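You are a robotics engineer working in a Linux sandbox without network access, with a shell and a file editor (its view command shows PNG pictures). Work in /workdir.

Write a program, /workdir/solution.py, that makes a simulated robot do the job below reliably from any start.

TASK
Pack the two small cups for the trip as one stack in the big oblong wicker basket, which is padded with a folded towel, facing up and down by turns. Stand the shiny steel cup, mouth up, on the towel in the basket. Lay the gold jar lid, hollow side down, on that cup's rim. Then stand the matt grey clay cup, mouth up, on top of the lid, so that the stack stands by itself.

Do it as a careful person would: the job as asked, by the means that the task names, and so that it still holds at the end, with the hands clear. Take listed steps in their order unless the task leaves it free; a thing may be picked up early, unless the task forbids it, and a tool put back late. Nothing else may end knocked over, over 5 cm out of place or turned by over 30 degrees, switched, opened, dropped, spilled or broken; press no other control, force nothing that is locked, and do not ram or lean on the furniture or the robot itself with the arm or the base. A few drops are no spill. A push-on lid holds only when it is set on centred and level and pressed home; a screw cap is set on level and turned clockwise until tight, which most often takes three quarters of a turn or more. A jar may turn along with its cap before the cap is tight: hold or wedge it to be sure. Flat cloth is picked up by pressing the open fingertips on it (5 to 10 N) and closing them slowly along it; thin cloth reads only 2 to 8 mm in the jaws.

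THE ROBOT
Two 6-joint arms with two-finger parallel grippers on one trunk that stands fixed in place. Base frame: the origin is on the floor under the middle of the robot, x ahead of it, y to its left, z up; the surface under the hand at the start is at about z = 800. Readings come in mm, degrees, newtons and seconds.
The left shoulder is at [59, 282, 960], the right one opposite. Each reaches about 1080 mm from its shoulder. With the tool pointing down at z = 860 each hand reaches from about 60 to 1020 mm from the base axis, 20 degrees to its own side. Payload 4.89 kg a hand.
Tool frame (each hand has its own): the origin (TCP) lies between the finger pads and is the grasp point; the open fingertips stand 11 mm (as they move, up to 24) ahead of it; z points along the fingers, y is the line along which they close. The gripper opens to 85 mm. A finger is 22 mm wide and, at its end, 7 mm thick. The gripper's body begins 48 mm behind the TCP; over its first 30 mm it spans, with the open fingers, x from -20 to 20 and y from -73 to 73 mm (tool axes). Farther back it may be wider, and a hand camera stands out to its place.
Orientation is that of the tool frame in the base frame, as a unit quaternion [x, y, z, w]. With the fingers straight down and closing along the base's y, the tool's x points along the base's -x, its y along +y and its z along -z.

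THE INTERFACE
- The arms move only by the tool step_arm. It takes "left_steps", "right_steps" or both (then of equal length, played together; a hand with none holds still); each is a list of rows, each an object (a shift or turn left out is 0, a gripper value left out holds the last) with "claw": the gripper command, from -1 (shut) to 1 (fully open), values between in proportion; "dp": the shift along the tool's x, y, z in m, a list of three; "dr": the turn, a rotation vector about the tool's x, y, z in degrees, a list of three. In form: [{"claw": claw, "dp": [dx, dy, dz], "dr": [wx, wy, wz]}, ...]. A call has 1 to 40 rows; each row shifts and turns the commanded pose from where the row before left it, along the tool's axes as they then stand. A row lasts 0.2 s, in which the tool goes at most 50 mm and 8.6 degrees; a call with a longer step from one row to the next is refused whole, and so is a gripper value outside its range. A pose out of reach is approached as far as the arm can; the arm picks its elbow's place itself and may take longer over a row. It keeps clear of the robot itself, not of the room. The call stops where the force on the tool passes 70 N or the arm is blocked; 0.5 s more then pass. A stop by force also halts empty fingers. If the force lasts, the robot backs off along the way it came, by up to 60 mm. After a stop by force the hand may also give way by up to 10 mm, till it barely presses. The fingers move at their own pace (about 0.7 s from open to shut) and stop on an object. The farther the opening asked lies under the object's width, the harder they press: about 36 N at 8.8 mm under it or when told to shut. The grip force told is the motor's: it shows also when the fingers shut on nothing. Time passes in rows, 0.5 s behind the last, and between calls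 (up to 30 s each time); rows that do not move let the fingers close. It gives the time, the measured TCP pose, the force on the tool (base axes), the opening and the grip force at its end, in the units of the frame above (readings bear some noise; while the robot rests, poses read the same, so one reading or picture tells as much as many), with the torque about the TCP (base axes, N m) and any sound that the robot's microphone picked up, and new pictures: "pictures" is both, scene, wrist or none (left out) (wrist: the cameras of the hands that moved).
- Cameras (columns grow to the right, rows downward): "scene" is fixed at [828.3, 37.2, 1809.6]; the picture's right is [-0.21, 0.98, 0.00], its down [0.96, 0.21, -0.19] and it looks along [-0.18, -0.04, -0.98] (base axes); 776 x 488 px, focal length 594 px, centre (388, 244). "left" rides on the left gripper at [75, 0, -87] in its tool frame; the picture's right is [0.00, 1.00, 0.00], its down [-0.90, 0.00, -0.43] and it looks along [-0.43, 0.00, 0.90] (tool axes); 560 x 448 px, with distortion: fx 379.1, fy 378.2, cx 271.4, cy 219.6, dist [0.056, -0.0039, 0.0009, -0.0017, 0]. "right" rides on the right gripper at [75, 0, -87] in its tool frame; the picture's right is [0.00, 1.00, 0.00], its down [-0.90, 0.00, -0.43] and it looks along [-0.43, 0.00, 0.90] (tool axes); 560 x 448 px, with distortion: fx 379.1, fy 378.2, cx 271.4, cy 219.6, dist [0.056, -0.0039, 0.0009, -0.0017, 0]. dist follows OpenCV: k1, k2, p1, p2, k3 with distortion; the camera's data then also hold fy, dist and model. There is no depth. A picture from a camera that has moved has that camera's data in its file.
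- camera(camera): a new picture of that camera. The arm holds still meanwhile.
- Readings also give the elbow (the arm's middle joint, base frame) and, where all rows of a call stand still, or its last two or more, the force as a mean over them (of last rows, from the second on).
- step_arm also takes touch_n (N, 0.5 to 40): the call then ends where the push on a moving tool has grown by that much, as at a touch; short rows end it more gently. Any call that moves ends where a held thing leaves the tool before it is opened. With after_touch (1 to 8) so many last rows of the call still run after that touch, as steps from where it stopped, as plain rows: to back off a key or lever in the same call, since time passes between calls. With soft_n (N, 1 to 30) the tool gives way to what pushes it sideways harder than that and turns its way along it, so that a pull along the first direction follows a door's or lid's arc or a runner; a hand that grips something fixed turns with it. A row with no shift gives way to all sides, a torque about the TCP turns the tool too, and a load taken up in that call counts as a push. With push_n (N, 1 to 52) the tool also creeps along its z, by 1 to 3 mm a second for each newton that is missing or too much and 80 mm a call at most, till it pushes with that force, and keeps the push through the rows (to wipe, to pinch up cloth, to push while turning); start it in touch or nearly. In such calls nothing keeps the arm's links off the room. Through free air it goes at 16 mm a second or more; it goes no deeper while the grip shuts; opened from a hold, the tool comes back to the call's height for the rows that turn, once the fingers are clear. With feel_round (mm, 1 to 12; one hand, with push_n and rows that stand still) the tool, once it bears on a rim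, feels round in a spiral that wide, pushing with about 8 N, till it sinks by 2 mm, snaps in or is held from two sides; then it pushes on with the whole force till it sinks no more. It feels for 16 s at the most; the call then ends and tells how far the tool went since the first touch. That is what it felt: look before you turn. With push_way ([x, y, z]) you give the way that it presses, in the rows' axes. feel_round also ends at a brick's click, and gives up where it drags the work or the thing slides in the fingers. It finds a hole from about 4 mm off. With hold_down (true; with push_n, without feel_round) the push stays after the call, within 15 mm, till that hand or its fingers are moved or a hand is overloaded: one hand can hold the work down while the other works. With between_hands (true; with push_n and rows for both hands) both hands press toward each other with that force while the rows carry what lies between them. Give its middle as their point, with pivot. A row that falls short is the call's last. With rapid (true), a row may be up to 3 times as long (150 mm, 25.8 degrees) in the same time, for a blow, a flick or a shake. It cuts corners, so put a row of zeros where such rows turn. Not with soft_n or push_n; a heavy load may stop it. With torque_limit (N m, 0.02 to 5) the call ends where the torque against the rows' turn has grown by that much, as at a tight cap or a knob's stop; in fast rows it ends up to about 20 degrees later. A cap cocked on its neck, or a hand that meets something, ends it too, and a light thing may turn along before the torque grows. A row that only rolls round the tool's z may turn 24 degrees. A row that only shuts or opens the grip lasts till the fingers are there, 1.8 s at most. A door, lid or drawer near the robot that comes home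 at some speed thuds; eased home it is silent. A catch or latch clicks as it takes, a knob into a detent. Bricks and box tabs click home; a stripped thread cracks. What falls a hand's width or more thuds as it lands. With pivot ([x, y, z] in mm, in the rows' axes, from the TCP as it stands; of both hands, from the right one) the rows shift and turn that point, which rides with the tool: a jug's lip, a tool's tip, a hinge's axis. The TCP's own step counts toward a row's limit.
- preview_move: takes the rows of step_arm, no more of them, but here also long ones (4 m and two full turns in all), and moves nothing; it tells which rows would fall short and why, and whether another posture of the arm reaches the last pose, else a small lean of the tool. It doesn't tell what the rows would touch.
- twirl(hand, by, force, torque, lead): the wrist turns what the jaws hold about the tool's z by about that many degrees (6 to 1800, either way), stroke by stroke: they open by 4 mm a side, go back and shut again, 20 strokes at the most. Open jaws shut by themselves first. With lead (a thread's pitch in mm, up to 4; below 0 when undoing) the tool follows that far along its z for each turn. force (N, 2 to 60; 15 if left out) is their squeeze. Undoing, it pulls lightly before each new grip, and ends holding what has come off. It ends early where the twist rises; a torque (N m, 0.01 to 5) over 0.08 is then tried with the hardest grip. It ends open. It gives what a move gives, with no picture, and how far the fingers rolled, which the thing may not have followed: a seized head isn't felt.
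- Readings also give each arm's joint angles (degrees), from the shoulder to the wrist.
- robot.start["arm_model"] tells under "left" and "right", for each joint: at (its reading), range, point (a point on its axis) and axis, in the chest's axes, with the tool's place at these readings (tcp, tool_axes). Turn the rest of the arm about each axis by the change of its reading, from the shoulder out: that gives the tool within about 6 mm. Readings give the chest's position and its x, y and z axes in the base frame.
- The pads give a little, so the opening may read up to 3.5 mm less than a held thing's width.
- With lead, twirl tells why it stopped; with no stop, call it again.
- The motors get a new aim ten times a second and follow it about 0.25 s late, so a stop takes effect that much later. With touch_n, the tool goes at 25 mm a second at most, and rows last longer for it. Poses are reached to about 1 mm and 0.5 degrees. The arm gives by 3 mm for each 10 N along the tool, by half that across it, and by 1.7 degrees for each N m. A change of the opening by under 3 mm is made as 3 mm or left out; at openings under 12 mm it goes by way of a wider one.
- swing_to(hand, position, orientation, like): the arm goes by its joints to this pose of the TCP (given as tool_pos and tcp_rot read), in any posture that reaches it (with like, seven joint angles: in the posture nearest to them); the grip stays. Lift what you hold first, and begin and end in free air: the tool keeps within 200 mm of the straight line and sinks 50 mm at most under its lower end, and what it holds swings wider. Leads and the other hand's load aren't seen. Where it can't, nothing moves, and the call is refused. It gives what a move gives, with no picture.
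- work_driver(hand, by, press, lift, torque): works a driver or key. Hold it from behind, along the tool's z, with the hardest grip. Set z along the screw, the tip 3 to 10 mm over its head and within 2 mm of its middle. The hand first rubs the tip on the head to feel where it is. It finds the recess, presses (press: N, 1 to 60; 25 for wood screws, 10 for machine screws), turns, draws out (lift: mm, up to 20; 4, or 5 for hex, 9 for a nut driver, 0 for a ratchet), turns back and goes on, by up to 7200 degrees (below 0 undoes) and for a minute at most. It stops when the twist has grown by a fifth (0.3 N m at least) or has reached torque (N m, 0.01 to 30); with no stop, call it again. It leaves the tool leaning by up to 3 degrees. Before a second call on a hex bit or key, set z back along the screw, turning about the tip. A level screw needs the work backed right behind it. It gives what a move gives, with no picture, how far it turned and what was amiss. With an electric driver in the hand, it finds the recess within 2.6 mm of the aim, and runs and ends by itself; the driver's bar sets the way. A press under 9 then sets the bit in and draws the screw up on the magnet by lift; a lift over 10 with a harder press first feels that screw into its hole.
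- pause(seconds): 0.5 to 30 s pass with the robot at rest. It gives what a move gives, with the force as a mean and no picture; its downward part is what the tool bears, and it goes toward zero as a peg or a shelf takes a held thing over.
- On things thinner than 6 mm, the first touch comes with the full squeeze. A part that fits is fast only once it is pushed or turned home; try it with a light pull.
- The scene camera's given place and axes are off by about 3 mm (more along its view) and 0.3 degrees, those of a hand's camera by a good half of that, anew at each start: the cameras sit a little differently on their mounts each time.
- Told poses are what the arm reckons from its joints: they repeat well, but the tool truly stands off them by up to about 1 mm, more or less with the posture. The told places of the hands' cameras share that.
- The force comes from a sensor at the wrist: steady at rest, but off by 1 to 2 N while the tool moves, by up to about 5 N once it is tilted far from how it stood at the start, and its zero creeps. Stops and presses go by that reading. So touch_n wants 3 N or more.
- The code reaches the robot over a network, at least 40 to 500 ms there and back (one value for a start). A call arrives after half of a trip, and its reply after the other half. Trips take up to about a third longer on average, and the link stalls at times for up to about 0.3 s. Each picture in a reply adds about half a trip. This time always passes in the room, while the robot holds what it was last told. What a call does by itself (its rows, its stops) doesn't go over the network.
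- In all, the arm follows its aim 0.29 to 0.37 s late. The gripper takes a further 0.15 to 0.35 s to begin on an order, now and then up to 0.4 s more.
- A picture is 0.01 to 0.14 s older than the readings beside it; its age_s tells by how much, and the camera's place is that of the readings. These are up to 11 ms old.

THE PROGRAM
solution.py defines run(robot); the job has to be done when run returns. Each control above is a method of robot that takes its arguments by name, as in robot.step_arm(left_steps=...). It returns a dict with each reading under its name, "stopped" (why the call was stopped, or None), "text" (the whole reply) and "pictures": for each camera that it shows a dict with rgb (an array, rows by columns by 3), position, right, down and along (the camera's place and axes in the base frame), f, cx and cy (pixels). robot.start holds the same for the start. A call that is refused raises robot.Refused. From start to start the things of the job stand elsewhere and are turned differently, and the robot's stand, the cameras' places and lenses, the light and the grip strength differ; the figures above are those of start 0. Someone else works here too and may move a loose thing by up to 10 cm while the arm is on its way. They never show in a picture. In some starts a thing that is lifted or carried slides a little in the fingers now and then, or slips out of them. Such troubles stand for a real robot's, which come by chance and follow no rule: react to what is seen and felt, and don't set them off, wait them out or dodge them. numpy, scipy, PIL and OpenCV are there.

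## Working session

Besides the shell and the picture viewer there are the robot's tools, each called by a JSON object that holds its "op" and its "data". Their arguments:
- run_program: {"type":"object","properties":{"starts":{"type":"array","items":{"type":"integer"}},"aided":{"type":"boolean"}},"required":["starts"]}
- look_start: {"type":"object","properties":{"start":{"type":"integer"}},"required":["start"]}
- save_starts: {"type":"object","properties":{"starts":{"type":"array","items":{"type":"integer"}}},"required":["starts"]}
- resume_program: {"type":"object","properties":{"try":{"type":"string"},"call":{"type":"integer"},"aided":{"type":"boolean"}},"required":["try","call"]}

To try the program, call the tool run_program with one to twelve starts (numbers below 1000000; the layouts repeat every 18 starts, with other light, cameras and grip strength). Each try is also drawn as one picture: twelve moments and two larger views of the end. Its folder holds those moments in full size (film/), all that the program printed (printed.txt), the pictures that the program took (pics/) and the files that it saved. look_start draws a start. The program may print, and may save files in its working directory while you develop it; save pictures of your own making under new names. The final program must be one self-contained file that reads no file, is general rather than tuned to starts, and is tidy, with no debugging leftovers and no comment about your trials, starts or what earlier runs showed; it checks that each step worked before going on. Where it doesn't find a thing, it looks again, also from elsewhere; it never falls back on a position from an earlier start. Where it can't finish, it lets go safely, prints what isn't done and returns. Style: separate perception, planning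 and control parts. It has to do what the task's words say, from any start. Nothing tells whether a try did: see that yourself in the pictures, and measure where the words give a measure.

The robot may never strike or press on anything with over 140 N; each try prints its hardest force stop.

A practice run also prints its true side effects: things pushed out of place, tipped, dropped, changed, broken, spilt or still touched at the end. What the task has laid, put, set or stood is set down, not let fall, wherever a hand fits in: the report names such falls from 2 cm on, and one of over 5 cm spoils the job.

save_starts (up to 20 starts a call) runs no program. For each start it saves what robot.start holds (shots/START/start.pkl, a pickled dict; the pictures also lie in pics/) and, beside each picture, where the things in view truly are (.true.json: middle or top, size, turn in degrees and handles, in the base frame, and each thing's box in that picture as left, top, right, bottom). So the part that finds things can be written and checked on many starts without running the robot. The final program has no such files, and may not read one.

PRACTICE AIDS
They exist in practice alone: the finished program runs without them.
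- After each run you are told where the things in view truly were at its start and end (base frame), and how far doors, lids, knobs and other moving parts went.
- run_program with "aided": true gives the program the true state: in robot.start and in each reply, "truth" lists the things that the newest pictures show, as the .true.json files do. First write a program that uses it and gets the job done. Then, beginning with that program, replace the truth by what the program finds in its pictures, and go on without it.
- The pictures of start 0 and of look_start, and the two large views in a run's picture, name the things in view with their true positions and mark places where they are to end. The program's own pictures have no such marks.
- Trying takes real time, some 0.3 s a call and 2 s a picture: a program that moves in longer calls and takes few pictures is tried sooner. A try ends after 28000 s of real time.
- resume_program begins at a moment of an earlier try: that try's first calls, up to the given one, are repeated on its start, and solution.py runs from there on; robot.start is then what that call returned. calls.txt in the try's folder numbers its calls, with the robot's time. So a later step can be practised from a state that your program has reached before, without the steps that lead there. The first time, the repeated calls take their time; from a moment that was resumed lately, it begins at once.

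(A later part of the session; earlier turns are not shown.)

View /workdir/runs/037_start51/film.png

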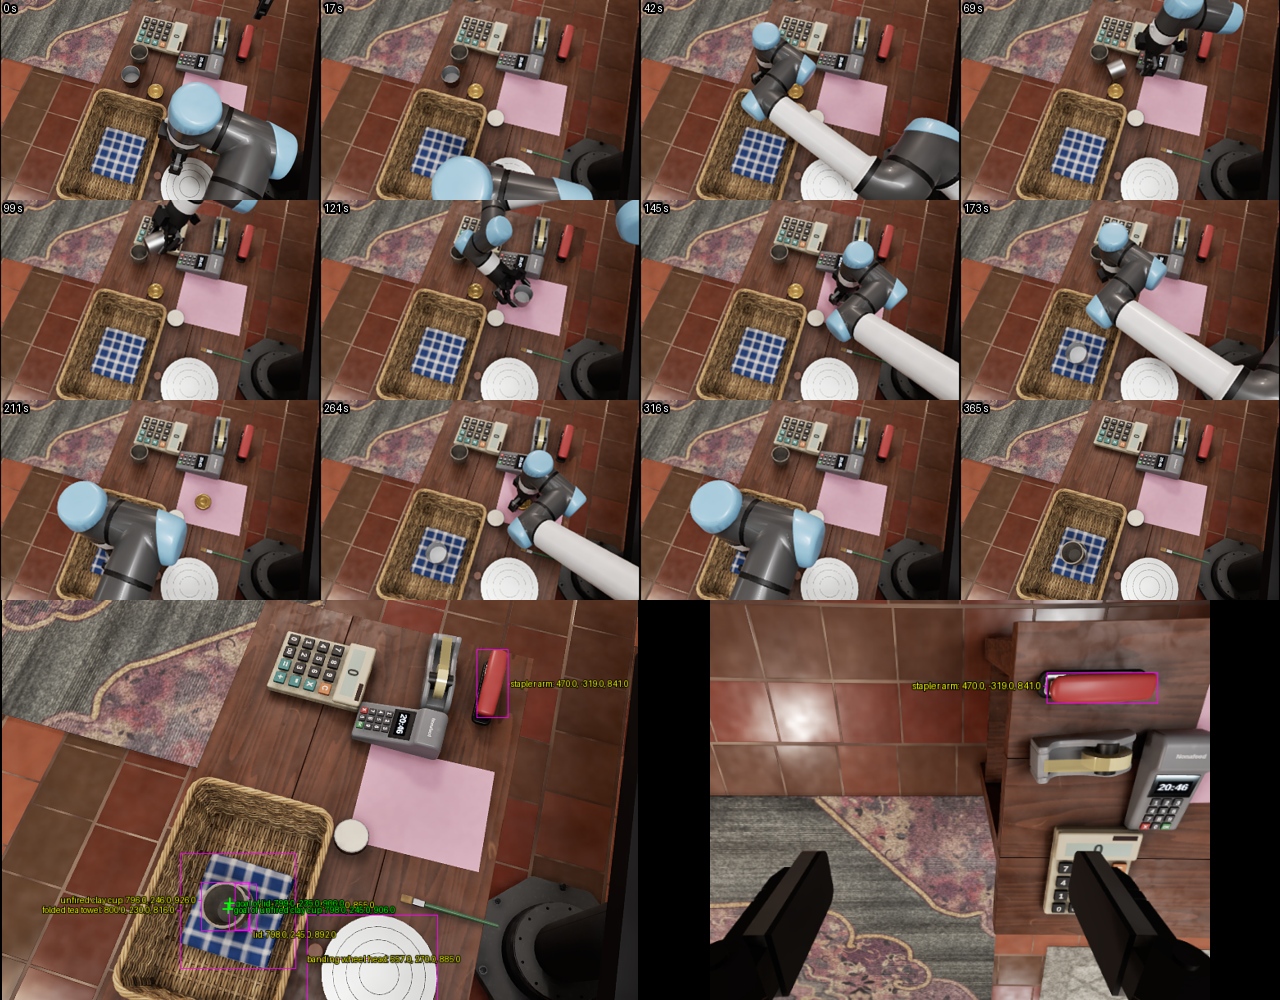

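{"op": "run_program", "data": {"starts": [53,54,55,56,57,58,59,60,61]}}

```text
start 53: the program ran to its end; ended at 168 s after 95 calls; force stops 0; side effects: none; picture: runs/038_start53/film.png
truly, at the start (base frame, mm): dosing cup middle [850.0, -150.0, 830.0], turned 0.0 degrees; folded tea towel middle [800.0, 130.0, 816.0], turned 0.0 degrees; lid middle [750.0, -130.0, 807.0], turned 0.0 degrees; unfired clay cup middle [850.0, -250.0, 828.0], turned 0.0 degrees; banding wheel head middle [557.0, 170.0, 885.0], turned to -0.0 degrees (shut 0.0, open 360.0); tape dispenser middle [570.0, -420.0, 836.0], turned 95.0 degrees; calculator 7 key middle [780.0, -416.0, 824.0], slid to -0.0 (shut 0.0, open 3.0); stapler arm middle [470.0, -419.0, 841.0], turned to -0.0 degrees (shut 0.0, open 9.0); calculator 8 key middle [780.0, -385.0, 824.0], slid to -0.0 (shut 0.0, open 3.0); card reader cancel key middle [693.0, -299.0, 825.0], slid to -0.0 (shut 0.0, open 2.0); card reader five key middle [661.0, -283.0, 831.0], slid to -0.0 (shut 0.0, open 2.0); calculator 9 key middle [780.0, -354.0, 824.0], slid to -0.0 (shut 0.0, open 3.0); calculator 4 key middle [811.0, -416.0, 824.0], slid to -0.0 (shut 0.0, open 3.0); calculator 5 key middle [811.0, -385.0, 824.0], slid to -0.0 (shut 0.0, open 3.0); card reader middle [620.0, -283.0, 827.0], turned 90.0 degrees; desk calculator middle [800.0, -370.0, 816.0], turned 90.0 degrees
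truly, at the end (base frame, mm): dosing cup middle [798.0, 136.0, 855.0], turned -6.0 degrees; folded tea towel middle [800.0, 130.0, 816.0], turned 0.0 degrees; lid middle [798.0, 145.0, 892.0], turned -71.0 degrees; unfired clay cup middle [796.0, 146.0, 926.0], turned 29.0 degrees; spare jar middle [470.0, 470.0, 837.0], turned -90.0 degrees; stapler arm middle [470.0, -419.0, 841.0], turned to -0.0 degrees (shut 0.0, open 9.0); yarn core middle [670.0, 490.0, 842.0], turned 0.0 degrees; tape dispenser middle [570.0, -420.0, 836.0], turned 95.0 degrees; plain terracotta pot middle [500.0, 330.0, 846.0], turned 0.0 degrees; stapler middle [470.0, -420.0, 816.0], turned 90.0 degrees
truly, parts that move: banding wheel head turns from 0 (shut) to 360 (open) degrees: -0 at the start, -0 to -0 on the way, -0 at the end; calculator 7 key slides from 0 (shut) to 3 (open) mm: -0 at the start, -0 to -0 on the way, -0 at the end; stapler arm turns from 0 (shut) to 9 (open) degrees: -0 at the start, -0 to -0 on the way, -0 at the end; calculator 8 key slides from 0 (shut) to 3 (open) mm: -0 at the start, -0 to -0 on the way, -0 at the end; card reader cancel key slides from 0 (shut) to 2 (open) mm: -0 at the start, -0 to -0 on the way, -0 at the end; card reader five key slides from 0 (shut) to 2 (open) mm: -0 at the start, -0 to -0 on the way, -0 at the end; calculator 9 key slides from 0 (shut) to 3 (open) mm: -0 at the start, -0 to -0 on the way, -0 at the end; calculator 4 key slides from 0 (shut) to 3 (open) mm: -0 at the start, -0 to -0 on the way, -0 at the end
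The stack stands in the basket.

start 54: the program ran to its end; ended at 171 s after 87 calls; force stops 0; side effects: none; picture: runs/038_start54/film.png
truly, at the start (base frame, mm): dosing cup middle [850.0, -50.0, 830.0], turned 0.0 degrees; folded tea towel middle [800.0, 230.0, 816.0], turned 0.0 degrees; lid middle [750.0, -30.0, 807.0], turned 0.0 degrees; unfired clay cup middle [850.0, -150.0, 828.0], turned 0.0 degrees; banding wheel head middle [557.0, 270.0, 885.0], turned to -0.0 degrees (shut 0.0, open 360.0); banding wheel middle [550.0, 270.0, 830.0], turned 90.0 degrees; tape dispenser middle [570.0, -320.0, 836.0], turned 95.0 degrees; wicker basket middle [800.0, 230.0, 865.0], turned 90.0 degrees; stapler arm middle [470.0, -319.0, 841.0], turned to -0.0 degrees (shut 0.0, open 9.0); card reader five key middle [661.0, -183.0, 831.0], slid to -0.0 (shut 0.0, open 2.0); slip brush middle [453.0, 130.0, 804.0], turned 0.0 degrees; card reader cancel key middle [693.0, -199.0, 825.0], slid to -0.0 (shut 0.0, open 2.0); calculator 7 key middle [780.0, -316.0, 824.0], slid to -0.0 (shut 0.0, open 3.0); plain terracotta pot middle [500.0, 430.0, 846.0], turned 0.0 degrees; calculator 8 key middle [780.0, -285.0, 824.0], slid to -0.0 (shut 0.0, open 3.0); white slip tin middle [650.0, 50.0, 809.0], turned 0.0 degrees
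truly, at the end (base frame, mm): dosing cup middle [803.0, 234.0, 855.0], turned 25.0 degrees; folded tea towel middle [800.0, 230.0, 816.0], turned 0.0 degrees; lid middle [803.0, 244.0, 892.0], turned -49.0 degrees; unfired clay cup middle [803.0, 244.0, 926.0], turned 25.0 degrees; plain terracotta pot middle [500.0, 430.0, 846.0], turned 0.0 degrees; spare jar middle [470.0, 570.0, 837.0], turned -90.0 degrees; banding wheel head middle [557.0, 270.0, 885.0], turned to -0.0 degrees (shut 0.0, open 360.0); cone of red wool middle [690.0, 470.0, 865.0], turned 0.0 degrees; stapler arm middle [470.0, -319.0, 841.0], turned to -0.0 degrees (shut 0.0, open 9.0)
truly, parts that move: banding wheel head turns from 0 (shut) to 360 (open) degrees: -0 at the start, -0 to -0 on the way, -0 at the end; stapler arm turns from 0 (shut) to 9 (open) degrees: -0 at the start, -0 to -0 on the way, -0 at the end; card reader five key slides from 0 (shut) to 2 (open) mm: -0 at the start, -0 to -0 on the way, -0 at the end; card reader cancel key slides from 0 (shut) to 2 (open) mm: -0 at the start, -0 to -0 on the way, -0 at the end; calculator 7 key slides from 0 (shut) to 3 (open) mm: -0 at the start, -0 to -0 on the way, -0 at the end; calculator 8 key slides from 0 (shut) to 3 (open) mm: -0 at the start, -0 to -0 on the way, -0 at the end; calculator 9 key slides from 0 (shut) to 3 (open) mm: -0 at the start, -0 to -0 on the way, -0 at the end; card reader enter key slides from 0 (shut) to 2 (open) mm: -0 at the start, -0 to -0 on the way, -0 at the end
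The stack stands in the basket.

start 55: the program ran to its end; ended at 153 s after 91 calls; force stops 0; side effects: none; picture: runs/038_start55/film.png
truly, at the start (base frame, mm): dosing cup middle [850.0, -100.0, 830.0], turned 0.0 degrees; folded tea towel middle [800.0, 180.0, 816.0], turned 0.0 degrees; lid middle [750.0, -80.0, 807.0], turned 0.0 degrees; unfired clay cup middle [850.0, -200.0, 828.0], turned 0.0 degrees; stapler arm middle [470.0, -369.0, 841.0], turned to -0.0 degrees (shut 0.0, open 9.0); card reader middle [620.0, -233.0, 827.0], turned 90.0 degrees; banding wheel head middle [557.0, 220.0, 885.0], turned to -0.0 degrees (shut 0.0, open 360.0); tape dispenser middle [570.0, -370.0, 836.0], turned 95.0 degrees; card reader five key middle [661.0, -233.0, 831.0], slid to -0.0 (shut 0.0, open 2.0); stapler middle [470.0, -370.0, 816.0], turned 90.0 degrees; card reader cancel key middle [693.0, -249.0, 825.0], slid to -0.0 (shut 0.0, open 2.0); card reader enter key middle [693.0, -216.0, 825.0], slid to -0.0 (shut 0.0, open 2.0); sheet of wrapping paper middle [540.0, -100.0, 800.0], its own corners [[663.0, -196.0, 800.0], [656.0, 4.0, 800.0], [417.0, -4.0, 801.0], [424.0, -204.0, 800.0]], 100% lying open; banding wheel middle [550.0, 220.0, 830.0], turned 90.0 degrees; calculator clear key middle [780.0, -273.0, 824.0], slid to -0.0 (shut 0.0, open 3.0); calculator 9 key middle [780.0, -304.0, 824.0], slid to -0.0 (shut 0.0, open 3.0)
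truly, at the end (base frame, mm): dosing cup middle [800.0, 185.0, 855.0], turned -12.0 degrees; folded tea towel middle [800.0, 180.0, 816.0], turned 0.0 degrees; lid middle [800.0, 194.0, 892.0], turned -60.0 degrees; unfired clay cup middle [801.0, 196.0, 926.0], turned 26.0 degrees; spare jar lid middle [470.0, 520.0, 872.0], turned -90.0 degrees; seed bead jar lid middle [490.0, 620.0, 872.0], turned -90.0 degrees; spare jar middle [470.0, 520.0, 837.0], turned -90.0 degrees; seed bead jar middle [490.0, 620.0, 837.0], turned -90.0 degrees; plain terracotta pot middle [500.0, 380.0, 846.0], turned 0.0 degrees; stapler arm middle [470.0, -369.0, 841.0], turned to -0.0 degrees (shut 0.0, open 9.0); yarn core middle [670.0, 540.0, 842.0], turned 0.0 degrees; yarn core middle [670.0, 600.0, 842.0], turned 0.0 degrees; cone of red wool middle [690.0, 420.0, 865.0], turned 0.0 degrees
truly, parts that move: stapler arm turns from 0 (shut) to 9 (open) degrees: -0 at the start, -0 to -0 on the way, -0 at the end; banding wheel head turns from 0 (shut) to 360 (open) degrees: -0 at the start, -0 to -0 on the way, -0 at the end; card reader five key slides from 0 (shut) to 2 (open) mm: -0 at the start, -0 to -0 on the way, -0 at the end; card reader cancel key slides from 0 (shut) to 2 (open) mm: -0 at the start, -0 to -0 on the way, -0 at the end; card reader enter key slides from 0 (shut) to 2 (open) mm: -0 at the start, -0 to -0 on the way, -0 at the end; calculator clear key slides from 0 (shut) to 3 (open) mm: -0 at the start, -0 to -0 on the way, -0 at the end; calculator 9 key slides from 0 (shut) to 3 (open) mm: -0 at the start, -0 to -0 on the way, -0 at the end; calculator 8 key slides from 0 (shut) to 3 (open) mm: -0 at the start, -0 to -0 on the way, -0 at the end
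The stack stands in the basket.

start 56: the program ran to its end; ended at 353 s after 173 calls; force stops 0; side effects: none; picture: runs/038_start56/film.png
truly, at the start (base frame, mm): dosing cup middle [950.0, -100.0, 830.0], turned 0.0 degrees; folded tea towel middle [900.0, 180.0, 816.0], turned 0.0 degrees; lid middle [850.0, -80.0, 807.0], turned 0.0 degrees; unfired clay cup middle [950.0, -200.0, 828.0], turned 0.0 degrees; banding wheel head middle [657.0, 220.0, 885.0], turned to -0.0 degrees (shut 0.0, open 360.0); stapler arm middle [570.0, -369.0, 841.0], turned to -0.0 degrees (shut 0.0, open 9.0); banding wheel middle [650.0, 220.0, 830.0], turned 90.0 degrees; stapler middle [570.0, -370.0, 816.0], turned 90.0 degrees; tape dispenser middle [670.0, -370.0, 836.0], turned 95.0 degrees; plain terracotta pot middle [600.0, 380.0, 846.0], turned 0.0 degrees; card reader middle [720.0, -233.0, 827.0], turned 90.0 degrees; slip brush middle [553.0, 80.0, 804.0], turned 0.0 degrees; card reader five key middle [761.0, -233.0, 831.0], slid to -0.0 (shut 0.0, open 2.0); card reader cancel key middle [793.0, -249.0, 825.0], slid to -0.0 (shut 0.0, open 2.0); card reader enter key middle [793.0, -216.0, 825.0], slid to -0.0 (shut 0.0, open 2.0); sheet of wrapping paper middle [640.0, -100.0, 800.0], its own corners [[763.0, -196.0, 800.0], [756.0, 4.0, 800.0], [517.0, -4.0, 801.0], [524.0, -204.0, 800.0]], 100% lying open
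truly, at the end (base frame, mm): dosing cup middle [898.0, 186.0, 855.0], turned -7.0 degrees; folded tea towel middle [900.0, 180.0, 816.0], turned 0.0 degrees; lid middle [897.0, 195.0, 892.0], turned -26.0 degrees; unfired clay cup middle [897.0, 197.0, 926.0], turned 32.0 degrees; spare jar lid middle [570.0, 520.0, 872.0], turned -90.0 degrees; seed bead jar lid middle [590.0, 620.0, 872.0], turned -90.0 degrees; spare jar middle [570.0, 520.0, 837.0], turned -90.0 degrees; stapler arm middle [570.0, -369.0, 841.0], turned to -0.0 degrees (shut 0.0, open 9.0); seed bead jar middle [590.0, 620.0, 837.0], turned -90.0 degrees; plain terracotta pot middle [600.0, 380.0, 846.0], turned 0.0 degrees
truly, parts that move: banding wheel head turns from 0 (shut) to 360 (open) degrees: -0 at the start, -0 to -0 on the way, -0 at the end; stapler arm turns from 0 (shut) to 9 (open) degrees: -0 at the start, -0 to -0 on the way, -0 at the end; card reader five key slides from 0 (shut) to 2 (open) mm: -0 at the start, -0 to -0 on the way, -0 at the end; card reader cancel key slides from 0 (shut) to 2 (open) mm: -0 at the start, -0 to -0 on the way, -0 at the end; card reader enter key slides from 0 (shut) to 2 (open) mm: -0 at the start, -0 to -0 on the way, -0 at the end; calculator 9 key slides from 0 (shut) to 3 (open) mm: -0 at the start, -0 to -0 on the way, -0 at the end; calculator 8 key slides from 0 (shut) to 3 (open) mm: -0 at the start, -0 to -0 on the way, -0 at the end; calculator 7 key slides from 0 (shut) to 3 (open) mm: -0 at the start, -0 to -0 on the way, -0 at the end
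Setback: the steel cup is no longer where it was seen
Setback: the clay cup slipped from the left hand
The stack stands in the basket.

start 57: the program ran to its end; ended at 198 s after 113 calls; force stops 0; side effects: none; picture: runs/038_start57/film.png
truly, at the start (base frame, mm): dosing cup middle [900.0, -100.0, 830.0], turned 0.0 degrees; folded tea towel middle [850.0, 180.0, 816.0], turned 0.0 degrees; lid middle [800.0, -80.0, 807.0], turned 0.0 degrees; unfired clay cup middle [900.0, -200.0, 828.0], turned 0.0 degrees; banding wheel head middle [607.0, 220.0, 885.0], turned to -0.0 degrees (shut 0.0, open 360.0); stapler arm middle [520.0, -369.0, 841.0], turned to -0.0 degrees (shut 0.0, open 9.0); tape dispenser middle [620.0, -370.0, 836.0], turned 95.0 degrees; banding wheel middle [600.0, 220.0, 830.0], turned 90.0 degrees; stapler middle [520.0, -370.0, 816.0], turned 90.0 degrees; card reader middle [670.0, -233.0, 827.0], turned 90.0 degrees; card reader five key middle [711.0, -233.0, 831.0], slid to -0.0 (shut 0.0, open 2.0); plain terracotta pot middle [550.0, 380.0, 846.0], turned 0.0 degrees; cone of red wool middle [740.0, 420.0, 865.0], turned 0.0 degrees; card reader cancel key middle [743.0, -249.0, 825.0], slid to -0.0 (shut 0.0, open 2.0); wicker basket middle [850.0, 180.0, 865.0], turned 90.0 degrees; card reader enter key middle [743.0, -216.0, 825.0], slid to -0.0 (shut 0.0, open 2.0)
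truly, at the end (base frame, mm): dosing cup middle [845.0, 185.0, 855.0], turned -32.0 degrees; folded tea towel middle [850.0, 180.0, 816.0], turned 0.0 degrees; lid middle [845.0, 195.0, 892.0], turned 28.0 degrees; unfired clay cup middle [845.0, 196.0, 926.0], turned 31.0 degrees; spare jar lid middle [520.0, 520.0, 872.0], turned -90.0 degrees; seed bead jar lid middle [540.0, 620.0, 872.0], turned -90.0 degrees; spare jar middle [520.0, 520.0, 837.0], turned -90.0 degrees; seed bead jar middle [540.0, 620.0, 837.0], turned -90.0 degrees; plain terracotta pot middle [550.0, 380.0, 846.0], turned 0.0 degrees; stapler arm middle [520.0, -369.0, 841.0], turned to -0.0 degrees (shut 0.0, open 9.0)
truly, parts that move: banding wheel head turns from 0 (shut) to 360 (open) degrees: -0 at the start, -0 to -0 on the way, -0 at the end; stapler arm turns from 0 (shut) to 9 (open) degrees: -0 at the start, -0 to -0 on the way, -0 at the end; card reader five key slides from 0 (shut) to 2 (open) mm: -0 at the start, -0 to -0 on the way, -0 at the end; card reader cancel key slides from 0 (shut) to 2 (open) mm: -0 at the start, -0 to -0 on the way, -0 at the end; card reader enter key slides from 0 (shut) to 2 (open) mm: -0 at the start, -0 to -0 on the way, -0 at the end; calculator 8 key slides from 0 (shut) to 3 (open) mm: -0 at the start, -0 to -0 on the way, -0 at the end; calculator 9 key slides from 0 (shut) to 3 (open) mm: -0 at the start, -0 to -0 on the way, -0 at the end; calculator 7 key slides from 0 (shut) to 3 (open) mm: -0 at the start, -0 to -0 on the way, -0 at the end
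The stack stands in the basket.

start 58: the program ran to its end; ended at 242 s after 120 calls; force stops 0; side effects: none; picture: runs/038_start58/film.png
truly, at the start (base frame, mm): dosing cup middle [900.0, -100.0, 830.0], turned 0.0 degrees; folded tea towel middle [850.0, 180.0, 816.0], turned 0.0 degrees; lid middle [800.0, -80.0, 807.0], turned 0.0 degrees; unfired clay cup middle [900.0, -200.0, 828.0], turned 0.0 degrees; banding wheel head middle [607.0, 220.0, 885.0], turned to -0.0 degrees (shut 0.0, open 360.0); tape dispenser middle [620.0, -370.0, 836.0], turned 95.0 degrees; stapler arm middle [520.0, -369.0, 841.0], turned to -0.0 degrees (shut 0.0, open 9.0); stapler middle [520.0, -370.0, 816.0], turned 90.0 degrees; plain terracotta pot middle [550.0, 380.0, 846.0], turned 0.0 degrees; banding wheel middle [600.0, 220.0, 830.0], turned 90.0 degrees; card reader five key middle [711.0, -233.0, 831.0], slid to -0.0 (shut 0.0, open 2.0); card reader middle [670.0, -233.0, 827.0], turned 90.0 degrees; card reader cancel key middle [743.0, -249.0, 825.0], slid to -0.0 (shut 0.0, open 2.0); calculator 7 key middle [830.0, -366.0, 824.0], slid to -0.0 (shut 0.0, open 3.0); calculator 8 key middle [830.0, -335.0, 824.0], slid to -0.0 (shut 0.0, open 3.0); card reader enter key middle [743.0, -216.0, 825.0], slid to -0.0 (shut 0.0, open 2.0)
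truly, at the end (base frame, mm): dosing cup middle [847.0, 187.0, 855.0], turned -33.0 degrees; folded tea towel middle [850.0, 180.0, 816.0], turned 0.0 degrees; lid middle [847.0, 197.0, 892.0], turned -51.0 degrees; unfired clay cup middle [848.0, 198.0, 926.0], turned 37.0 degrees; spare jar lid middle [520.0, 520.0, 872.0], turned -90.0 degrees; spare jar middle [520.0, 520.0, 837.0], turned -90.0 degrees; stapler arm middle [520.0, -369.0, 841.0], turned to -0.0 degrees (shut 0.0, open 9.0); plain terracotta pot middle [550.0, 380.0, 846.0], turned 0.0 degrees
truly, parts that move: banding wheel head turns from 0 (shut) to 360 (open) degrees: -0 at the start, -0 to -0 on the way, -0 at the end; stapler arm turns from 0 (shut) to 9 (open) degrees: -0 at the start, -0 to -0 on the way, -0 at the end; card reader five key slides from 0 (shut) to 2 (open) mm: -0 at the start, -0 to -0 on the way, -0 at the end; card reader cancel key slides from 0 (shut) to 2 (open) mm: -0 at the start, -0 to -0 on the way, -0 at the end; calculator 7 key slides from 0 (shut) to 3 (open) mm: -0 at the start, -0 to -0 on the way, -0 at the end; calculator 8 key slides from 0 (shut) to 3 (open) mm: -0 at the start, -0 to -0 on the way, -0 at the end; card reader enter key slides from 0 (shut) to 2 (open) mm: -0 at the start, -0 to -0 on the way, -0 at the end; calculator 9 key slides from 0 (shut) to 3 (open) mm: -0 at the start, -0 to -0 on the way, -0 at the end
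Setback: the clay cup is no longer where it was seen
The stack stands in the basket.

start 59: the program ran to its end; ended at 349 s after 164 calls; force stops 0; side effects: none; picture: runs/038_start59/film.png
truly, at the start (base frame, mm): dosing cup middle [900.0, -100.0, 830.0], turned 0.0 degrees; folded tea towel middle [850.0, 180.0, 816.0], turned 0.0 degrees; lid middle [800.0, -80.0, 807.0], turned 0.0 degrees; unfired clay cup middle [900.0, -200.0, 828.0], turned 0.0 degrees; banding wheel head middle [607.0, 220.0, 885.0], turned to -0.0 degrees (shut 0.0, open 360.0); stapler arm middle [520.0, -369.0, 841.0], turned to -0.0 degrees (shut 0.0, open 9.0); card reader middle [670.0, -233.0, 827.0], turned 90.0 degrees; tape dispenser middle [620.0, -370.0, 836.0], turned 95.0 degrees; stapler middle [520.0, -370.0, 816.0], turned 90.0 degrees; card reader five key middle [711.0, -233.0, 831.0], slid to -0.0 (shut 0.0, open 2.0); banding wheel middle [600.0, 220.0, 830.0], turned 90.0 degrees; card reader cancel key middle [743.0, -249.0, 825.0], slid to -0.0 (shut 0.0, open 2.0); card reader enter key middle [743.0, -216.0, 825.0], slid to -0.0 (shut 0.0, open 2.0); slip brush middle [503.0, 80.0, 804.0], turned 0.0 degrees; sheet of wrapping paper middle [590.0, -100.0, 800.0], its own corners [[713.0, -196.0, 800.0], [706.0, 4.0, 800.0], [467.0, -4.0, 801.0], [474.0, -204.0, 800.0]], 100% lying open; plain terracotta pot middle [550.0, 380.0, 846.0], turned 0.0 degrees
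truly, at the end (base frame, mm): dosing cup middle [846.0, 186.0, 855.0], turned -77.0 degrees; folded tea towel middle [850.0, 180.0, 816.0], turned 0.0 degrees; lid middle [846.0, 196.0, 892.0], turned -51.0 degrees; unfired clay cup middle [845.0, 198.0, 926.0], turned 43.0 degrees; spare jar lid middle [520.0, 520.0, 872.0], turned -90.0 degrees; seed bead jar lid middle [540.0, 620.0, 872.0], turned -90.0 degrees; spare jar middle [520.0, 520.0, 837.0], turned -90.0 degrees; seed bead jar middle [540.0, 620.0, 837.0], turned -90.0 degrees; stapler arm middle [520.0, -369.0, 841.0], turned to -0.0 degrees (shut 0.0, open 9.0); plain terracotta pot middle [550.0, 380.0, 846.0], turned 0.0 degrees
truly, parts that move: banding wheel head turns from 0 (shut) to 360 (open) degrees: -0 at the start, -0 to -0 on the way, -0 at the end; stapler arm turns from 0 (shut) to 9 (open) degrees: -0 at the start, -0 to -0 on the way, -0 at the end; card reader five key slides from 0 (shut) to 2 (open) mm: -0 at the start, -0 to -0 on the way, -0 at the end; card reader cancel key slides from 0 (shut) to 2 (open) mm: -0 at the start, -0 to -0 on the way, -0 at the end; card reader enter key slides from 0 (shut) to 2 (open) mm: -0 at the start, -0 to -0 on the way, -0 at the end; calculator clear key slides from 0 (shut) to 3 (open) mm: -0 at the start, -0 to -0 on the way, -0 at the end; calculator 9 key slides from 0 (shut) to 3 (open) mm: -0 at the start, -0 to -0 on the way, -0 at the end; calculator 8 key slides from 0 (shut) to 3 (open) mm: -0 at the start, -0 to -0 on the way, -0 at the end
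Setback: the steel cup slipped from the left hand
The stack stands in the basket.

start 60: the program ran to its end; ended at 220 s after 111 calls; force stops 0; side effects: none; picture: runs/038_start60/film.png
truly, at the start (base frame, mm): dosing cup middle [900.0, -50.0, 830.0], turned 0.0 degrees; folded tea towel middle [850.0, 230.0, 816.0], turned 0.0 degrees; lid middle [800.0, -30.0, 807.0], turned 0.0 degrees; unfired clay cup middle [900.0, -150.0, 828.0], turned 0.0 degrees; banding wheel head middle [607.0, 270.0, 885.0], turned to -0.0 degrees (shut 0.0, open 360.0); stapler arm middle [520.0, -319.0, 841.0], turned to -0.0 degrees (shut 0.0, open 9.0); tape dispenser middle [620.0, -320.0, 836.0], turned 95.0 degrees; stapler middle [520.0, -320.0, 816.0], turned 90.0 degrees; card reader middle [670.0, -183.0, 827.0], turned 90.0 degrees; card reader five key middle [711.0, -183.0, 831.0], slid to -0.0 (shut 0.0, open 2.0); banding wheel middle [600.0, 270.0, 830.0], turned 90.0 degrees; slip brush middle [503.0, 130.0, 804.0], turned 0.0 degrees; card reader cancel key middle [743.0, -199.0, 825.0], slid to -0.0 (shut 0.0, open 2.0); card reader enter key middle [743.0, -166.0, 825.0], slid to -0.0 (shut 0.0, open 2.0); plain terracotta pot middle [550.0, 430.0, 846.0], turned 0.0 degrees; calculator 8 key middle [830.0, -285.0, 824.0], slid to -0.0 (shut 0.0, open 3.0)
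truly, at the end (base frame, mm): dosing cup middle [849.0, 235.0, 855.0], turned -17.0 degrees; folded tea towel middle [850.0, 230.0, 816.0], turned 0.0 degrees; lid middle [849.0, 244.0, 892.0], turned -50.0 degrees; unfired clay cup middle [849.0, 246.0, 926.0], turned 35.0 degrees; spare jar lid middle [520.0, 570.0, 872.0], turned -90.0 degrees; seed bead jar lid middle [540.0, 670.0, 872.0], turned -90.0 degrees; spare jar middle [520.0, 570.0, 837.0], turned -90.0 degrees; plain terracotta pot middle [550.0, 430.0, 846.0], turned 0.0 degrees; seed bead jar middle [540.0, 670.0, 837.0], turned -90.0 degrees; stapler arm middle [520.0, -319.0, 841.0], turned to -0.0 degrees (shut 0.0, open 9.0); banding wheel head middle [607.0, 270.0, 885.0], turned to -0.0 degrees (shut 0.0, open 360.0)
truly, parts that move: banding wheel head turns from 0 (shut) to 360 (open) degrees: -0 at the start, -0 to -0 on the way, -0 at the end; stapler arm turns from 0 (shut) to 9 (open) degrees: -0 at the start, -0 to -0 on the way, -0 at the end; card reader five key slides from 0 (shut) to 2 (open) mm: -0 at the start, -0 to -0 on the way, -0 at the end; card reader cancel key slides from 0 (shut) to 2 (open) mm: -0 at the start, -0 to -0 on the way, -0 at the end; card reader enter key slides from 0 (shut) to 2 (open) mm: -0 at the start, -0 to -0 on the way, -0 at the end; calculator 8 key slides from 0 (shut) to 3 (open) mm: -0 at the start, -0 to -0 on the way, -0 at the end; calculator 7 key slides from 0 (shut) to 3 (open) mm: -0 at the start, -0 to -0 on the way, -0 at the end; calculator 9 key slides from 0 (shut) to 3 (open) mm: -0 at the start, -0 to -0 on the way, -0 at the end
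The stack stands in the basket.

start 61: the program ran to its end; ended at 274 s after 158 calls; force stops 0; side effects: none; picture: runs/038_start61/film.png
truly, at the start (base frame, mm): dosing cup middle [950.0, -100.0, 830.0], turned 0.0 degrees; folded tea towel middle [900.0, 180.0, 816.0], turned 0.0 degrees; lid middle [850.0, -80.0, 807.0], turned 0.0 degrees; unfired clay cup middle [950.0, -200.0, 828.0], turned 0.0 degrees; banding wheel head middle [657.0, 220.0, 885.0], turned to -0.0 degrees (shut 0.0, open 360.0); stapler arm middle [570.0, -369.0, 841.0], turned to -0.0 degrees (shut 0.0, open 9.0); stapler middle [570.0, -370.0, 816.0], turned 90.0 degrees; banding wheel middle [650.0, 220.0, 830.0], turned 90.0 degrees; slip brush middle [553.0, 80.0, 804.0], turned 0.0 degrees; tape dispenser middle [670.0, -370.0, 836.0], turned 95.0 degrees; plain terracotta pot middle [600.0, 380.0, 846.0], turned 0.0 degrees; card reader middle [720.0, -233.0, 827.0], turned 90.0 degrees; card reader five key middle [761.0, -233.0, 831.0], slid to -0.0 (shut 0.0, open 2.0); sheet of wrapping paper middle [640.0, -100.0, 800.0], its own corners [[763.0, -196.0, 800.0], [756.0, 4.0, 800.0], [517.0, -4.0, 801.0], [524.0, -204.0, 800.0]], 100% lying open; card reader cancel key middle [793.0, -249.0, 825.0], slid to -0.0 (shut 0.0, open 2.0); card reader enter key middle [793.0, -216.0, 825.0], slid to -0.0 (shut 0.0, open 2.0)
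truly, at the end (base frame, mm): dosing cup middle [898.0, 185.0, 855.0], turned -7.0 degrees; folded tea towel middle [900.0, 180.0, 816.0], turned 0.0 degrees; lid middle [897.0, 195.0, 892.0], turned -22.0 degrees; unfired clay cup middle [897.0, 196.0, 926.0], turned 30.0 degrees; spare jar lid middle [570.0, 520.0, 872.0], turned -90.0 degrees; seed bead jar lid middle [590.0, 620.0, 872.0], turned -90.0 degrees; spare jar middle [570.0, 520.0, 837.0], turned -90.0 degrees; seed bead jar middle [590.0, 620.0, 837.0], turned -90.0 degrees; stapler arm middle [570.0, -369.0, 841.0], turned to -0.0 degrees (shut 0.0, open 9.0); plain terracotta pot middle [600.0, 380.0, 846.0], turned 0.0 degrees
truly, parts that move: banding wheel head turns from 0 (shut) to 360 (open) degrees: -0 at the start, -0 to -0 on the way, -0 at the end; stapler arm turns from 0 (shut) to 9 (open) degrees: -0 at the start, -0 to -0 on the way, -0 at the end; card reader five key slides from 0 (shut) to 2 (open) mm: -0 at the start, -0 to -0 on the way, -0 at the end; card reader cancel key slides from 0 (shut) to 2 (open) mm: -0 at the start, -0 to -0 on the way, -0 at the end; card reader enter key slides from 0 (shut) to 2 (open) mm: -0 at the start, -0 to -0 on the way, -0 at the end; calculator 8 key slides from 0 (shut) to 3 (open) mm: -0 at the start, -0 to -0 on the way, -0 at the end; calculator 9 key slides from 0 (shut) to 3 (open) mm: -0 at the start, -0 to -0 on the way, -0 at the end; calculator 7 key slides from 0 (shut) to 3 (open) mm: -0 at the start, -0 to -0 on the way, -0 at the end
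Setback: the steel cup slipped from the left hand
The stack stands in the basket.
```

```bash
cd /workdir; cmp solution.py runs/038_start61/solution.py && cmp solution.py runs/037_start44/solution.py && echo "tested file"; grep -n "DEBUG\|pickle\|open(\|truth" solution.py; grep -n "^import\|^from" solution.py; grep -H "Setback\|Not done" runs/03[78]_start*/printed.txt | sed 's/runs\/03._//; s/\/printed.txt//'
```

```text
tested file
9:from contextlib import suppress
10:from dataclasses import dataclass, replace
11:from itertools import combinations, product
13:import cv2
14:import numpy as np
15:from scipy.spatial import cKDTree
16:from scipy.spatial.transform import Rotation
start47:Setback: the steel cup is no longer where it was seen
start48:Setback: the clay cup slipped from the left hand
start49:Setback: the lid has shifted too far in the fingers
start49:Setback: the clay cup is no longer where it was seen
start50:Setback: the steel cup is no longer where it was seen
start51:Setback: the steel cup slipped from the left hand
start51:Setback: the lid has shifted too far in the fingers
start51:Setback: the lid has shifted too far in the fingers
start51:Setback: the clay cup slipped from the left hand
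start52:Setback: the clay cup is no longer where it was seen
start52:Setback: the clay cup slipped from the right hand
start56:Setback: the steel cup is no longer where it was seen
start56:Setback: the clay cup slipped from the left hand
start58:Setback: the clay cup is no longer where it was seen
start59:Setback: the steel cup slipped from the left hand
start61:Setback: the steel cup slipped from the left hand
```

```bash
cd /workdir && cmp solution.py dev/final_v3.py.txt && echo identical && python3 -m py_compile solution.py && echo compiles && wc -l solution.py && grep -nE "open\(|imwrite|imread|truth|pickle|np\.save|np\.load" solution.py; echo done
```

```text
identical
compiles
1342 solution.py
done
```

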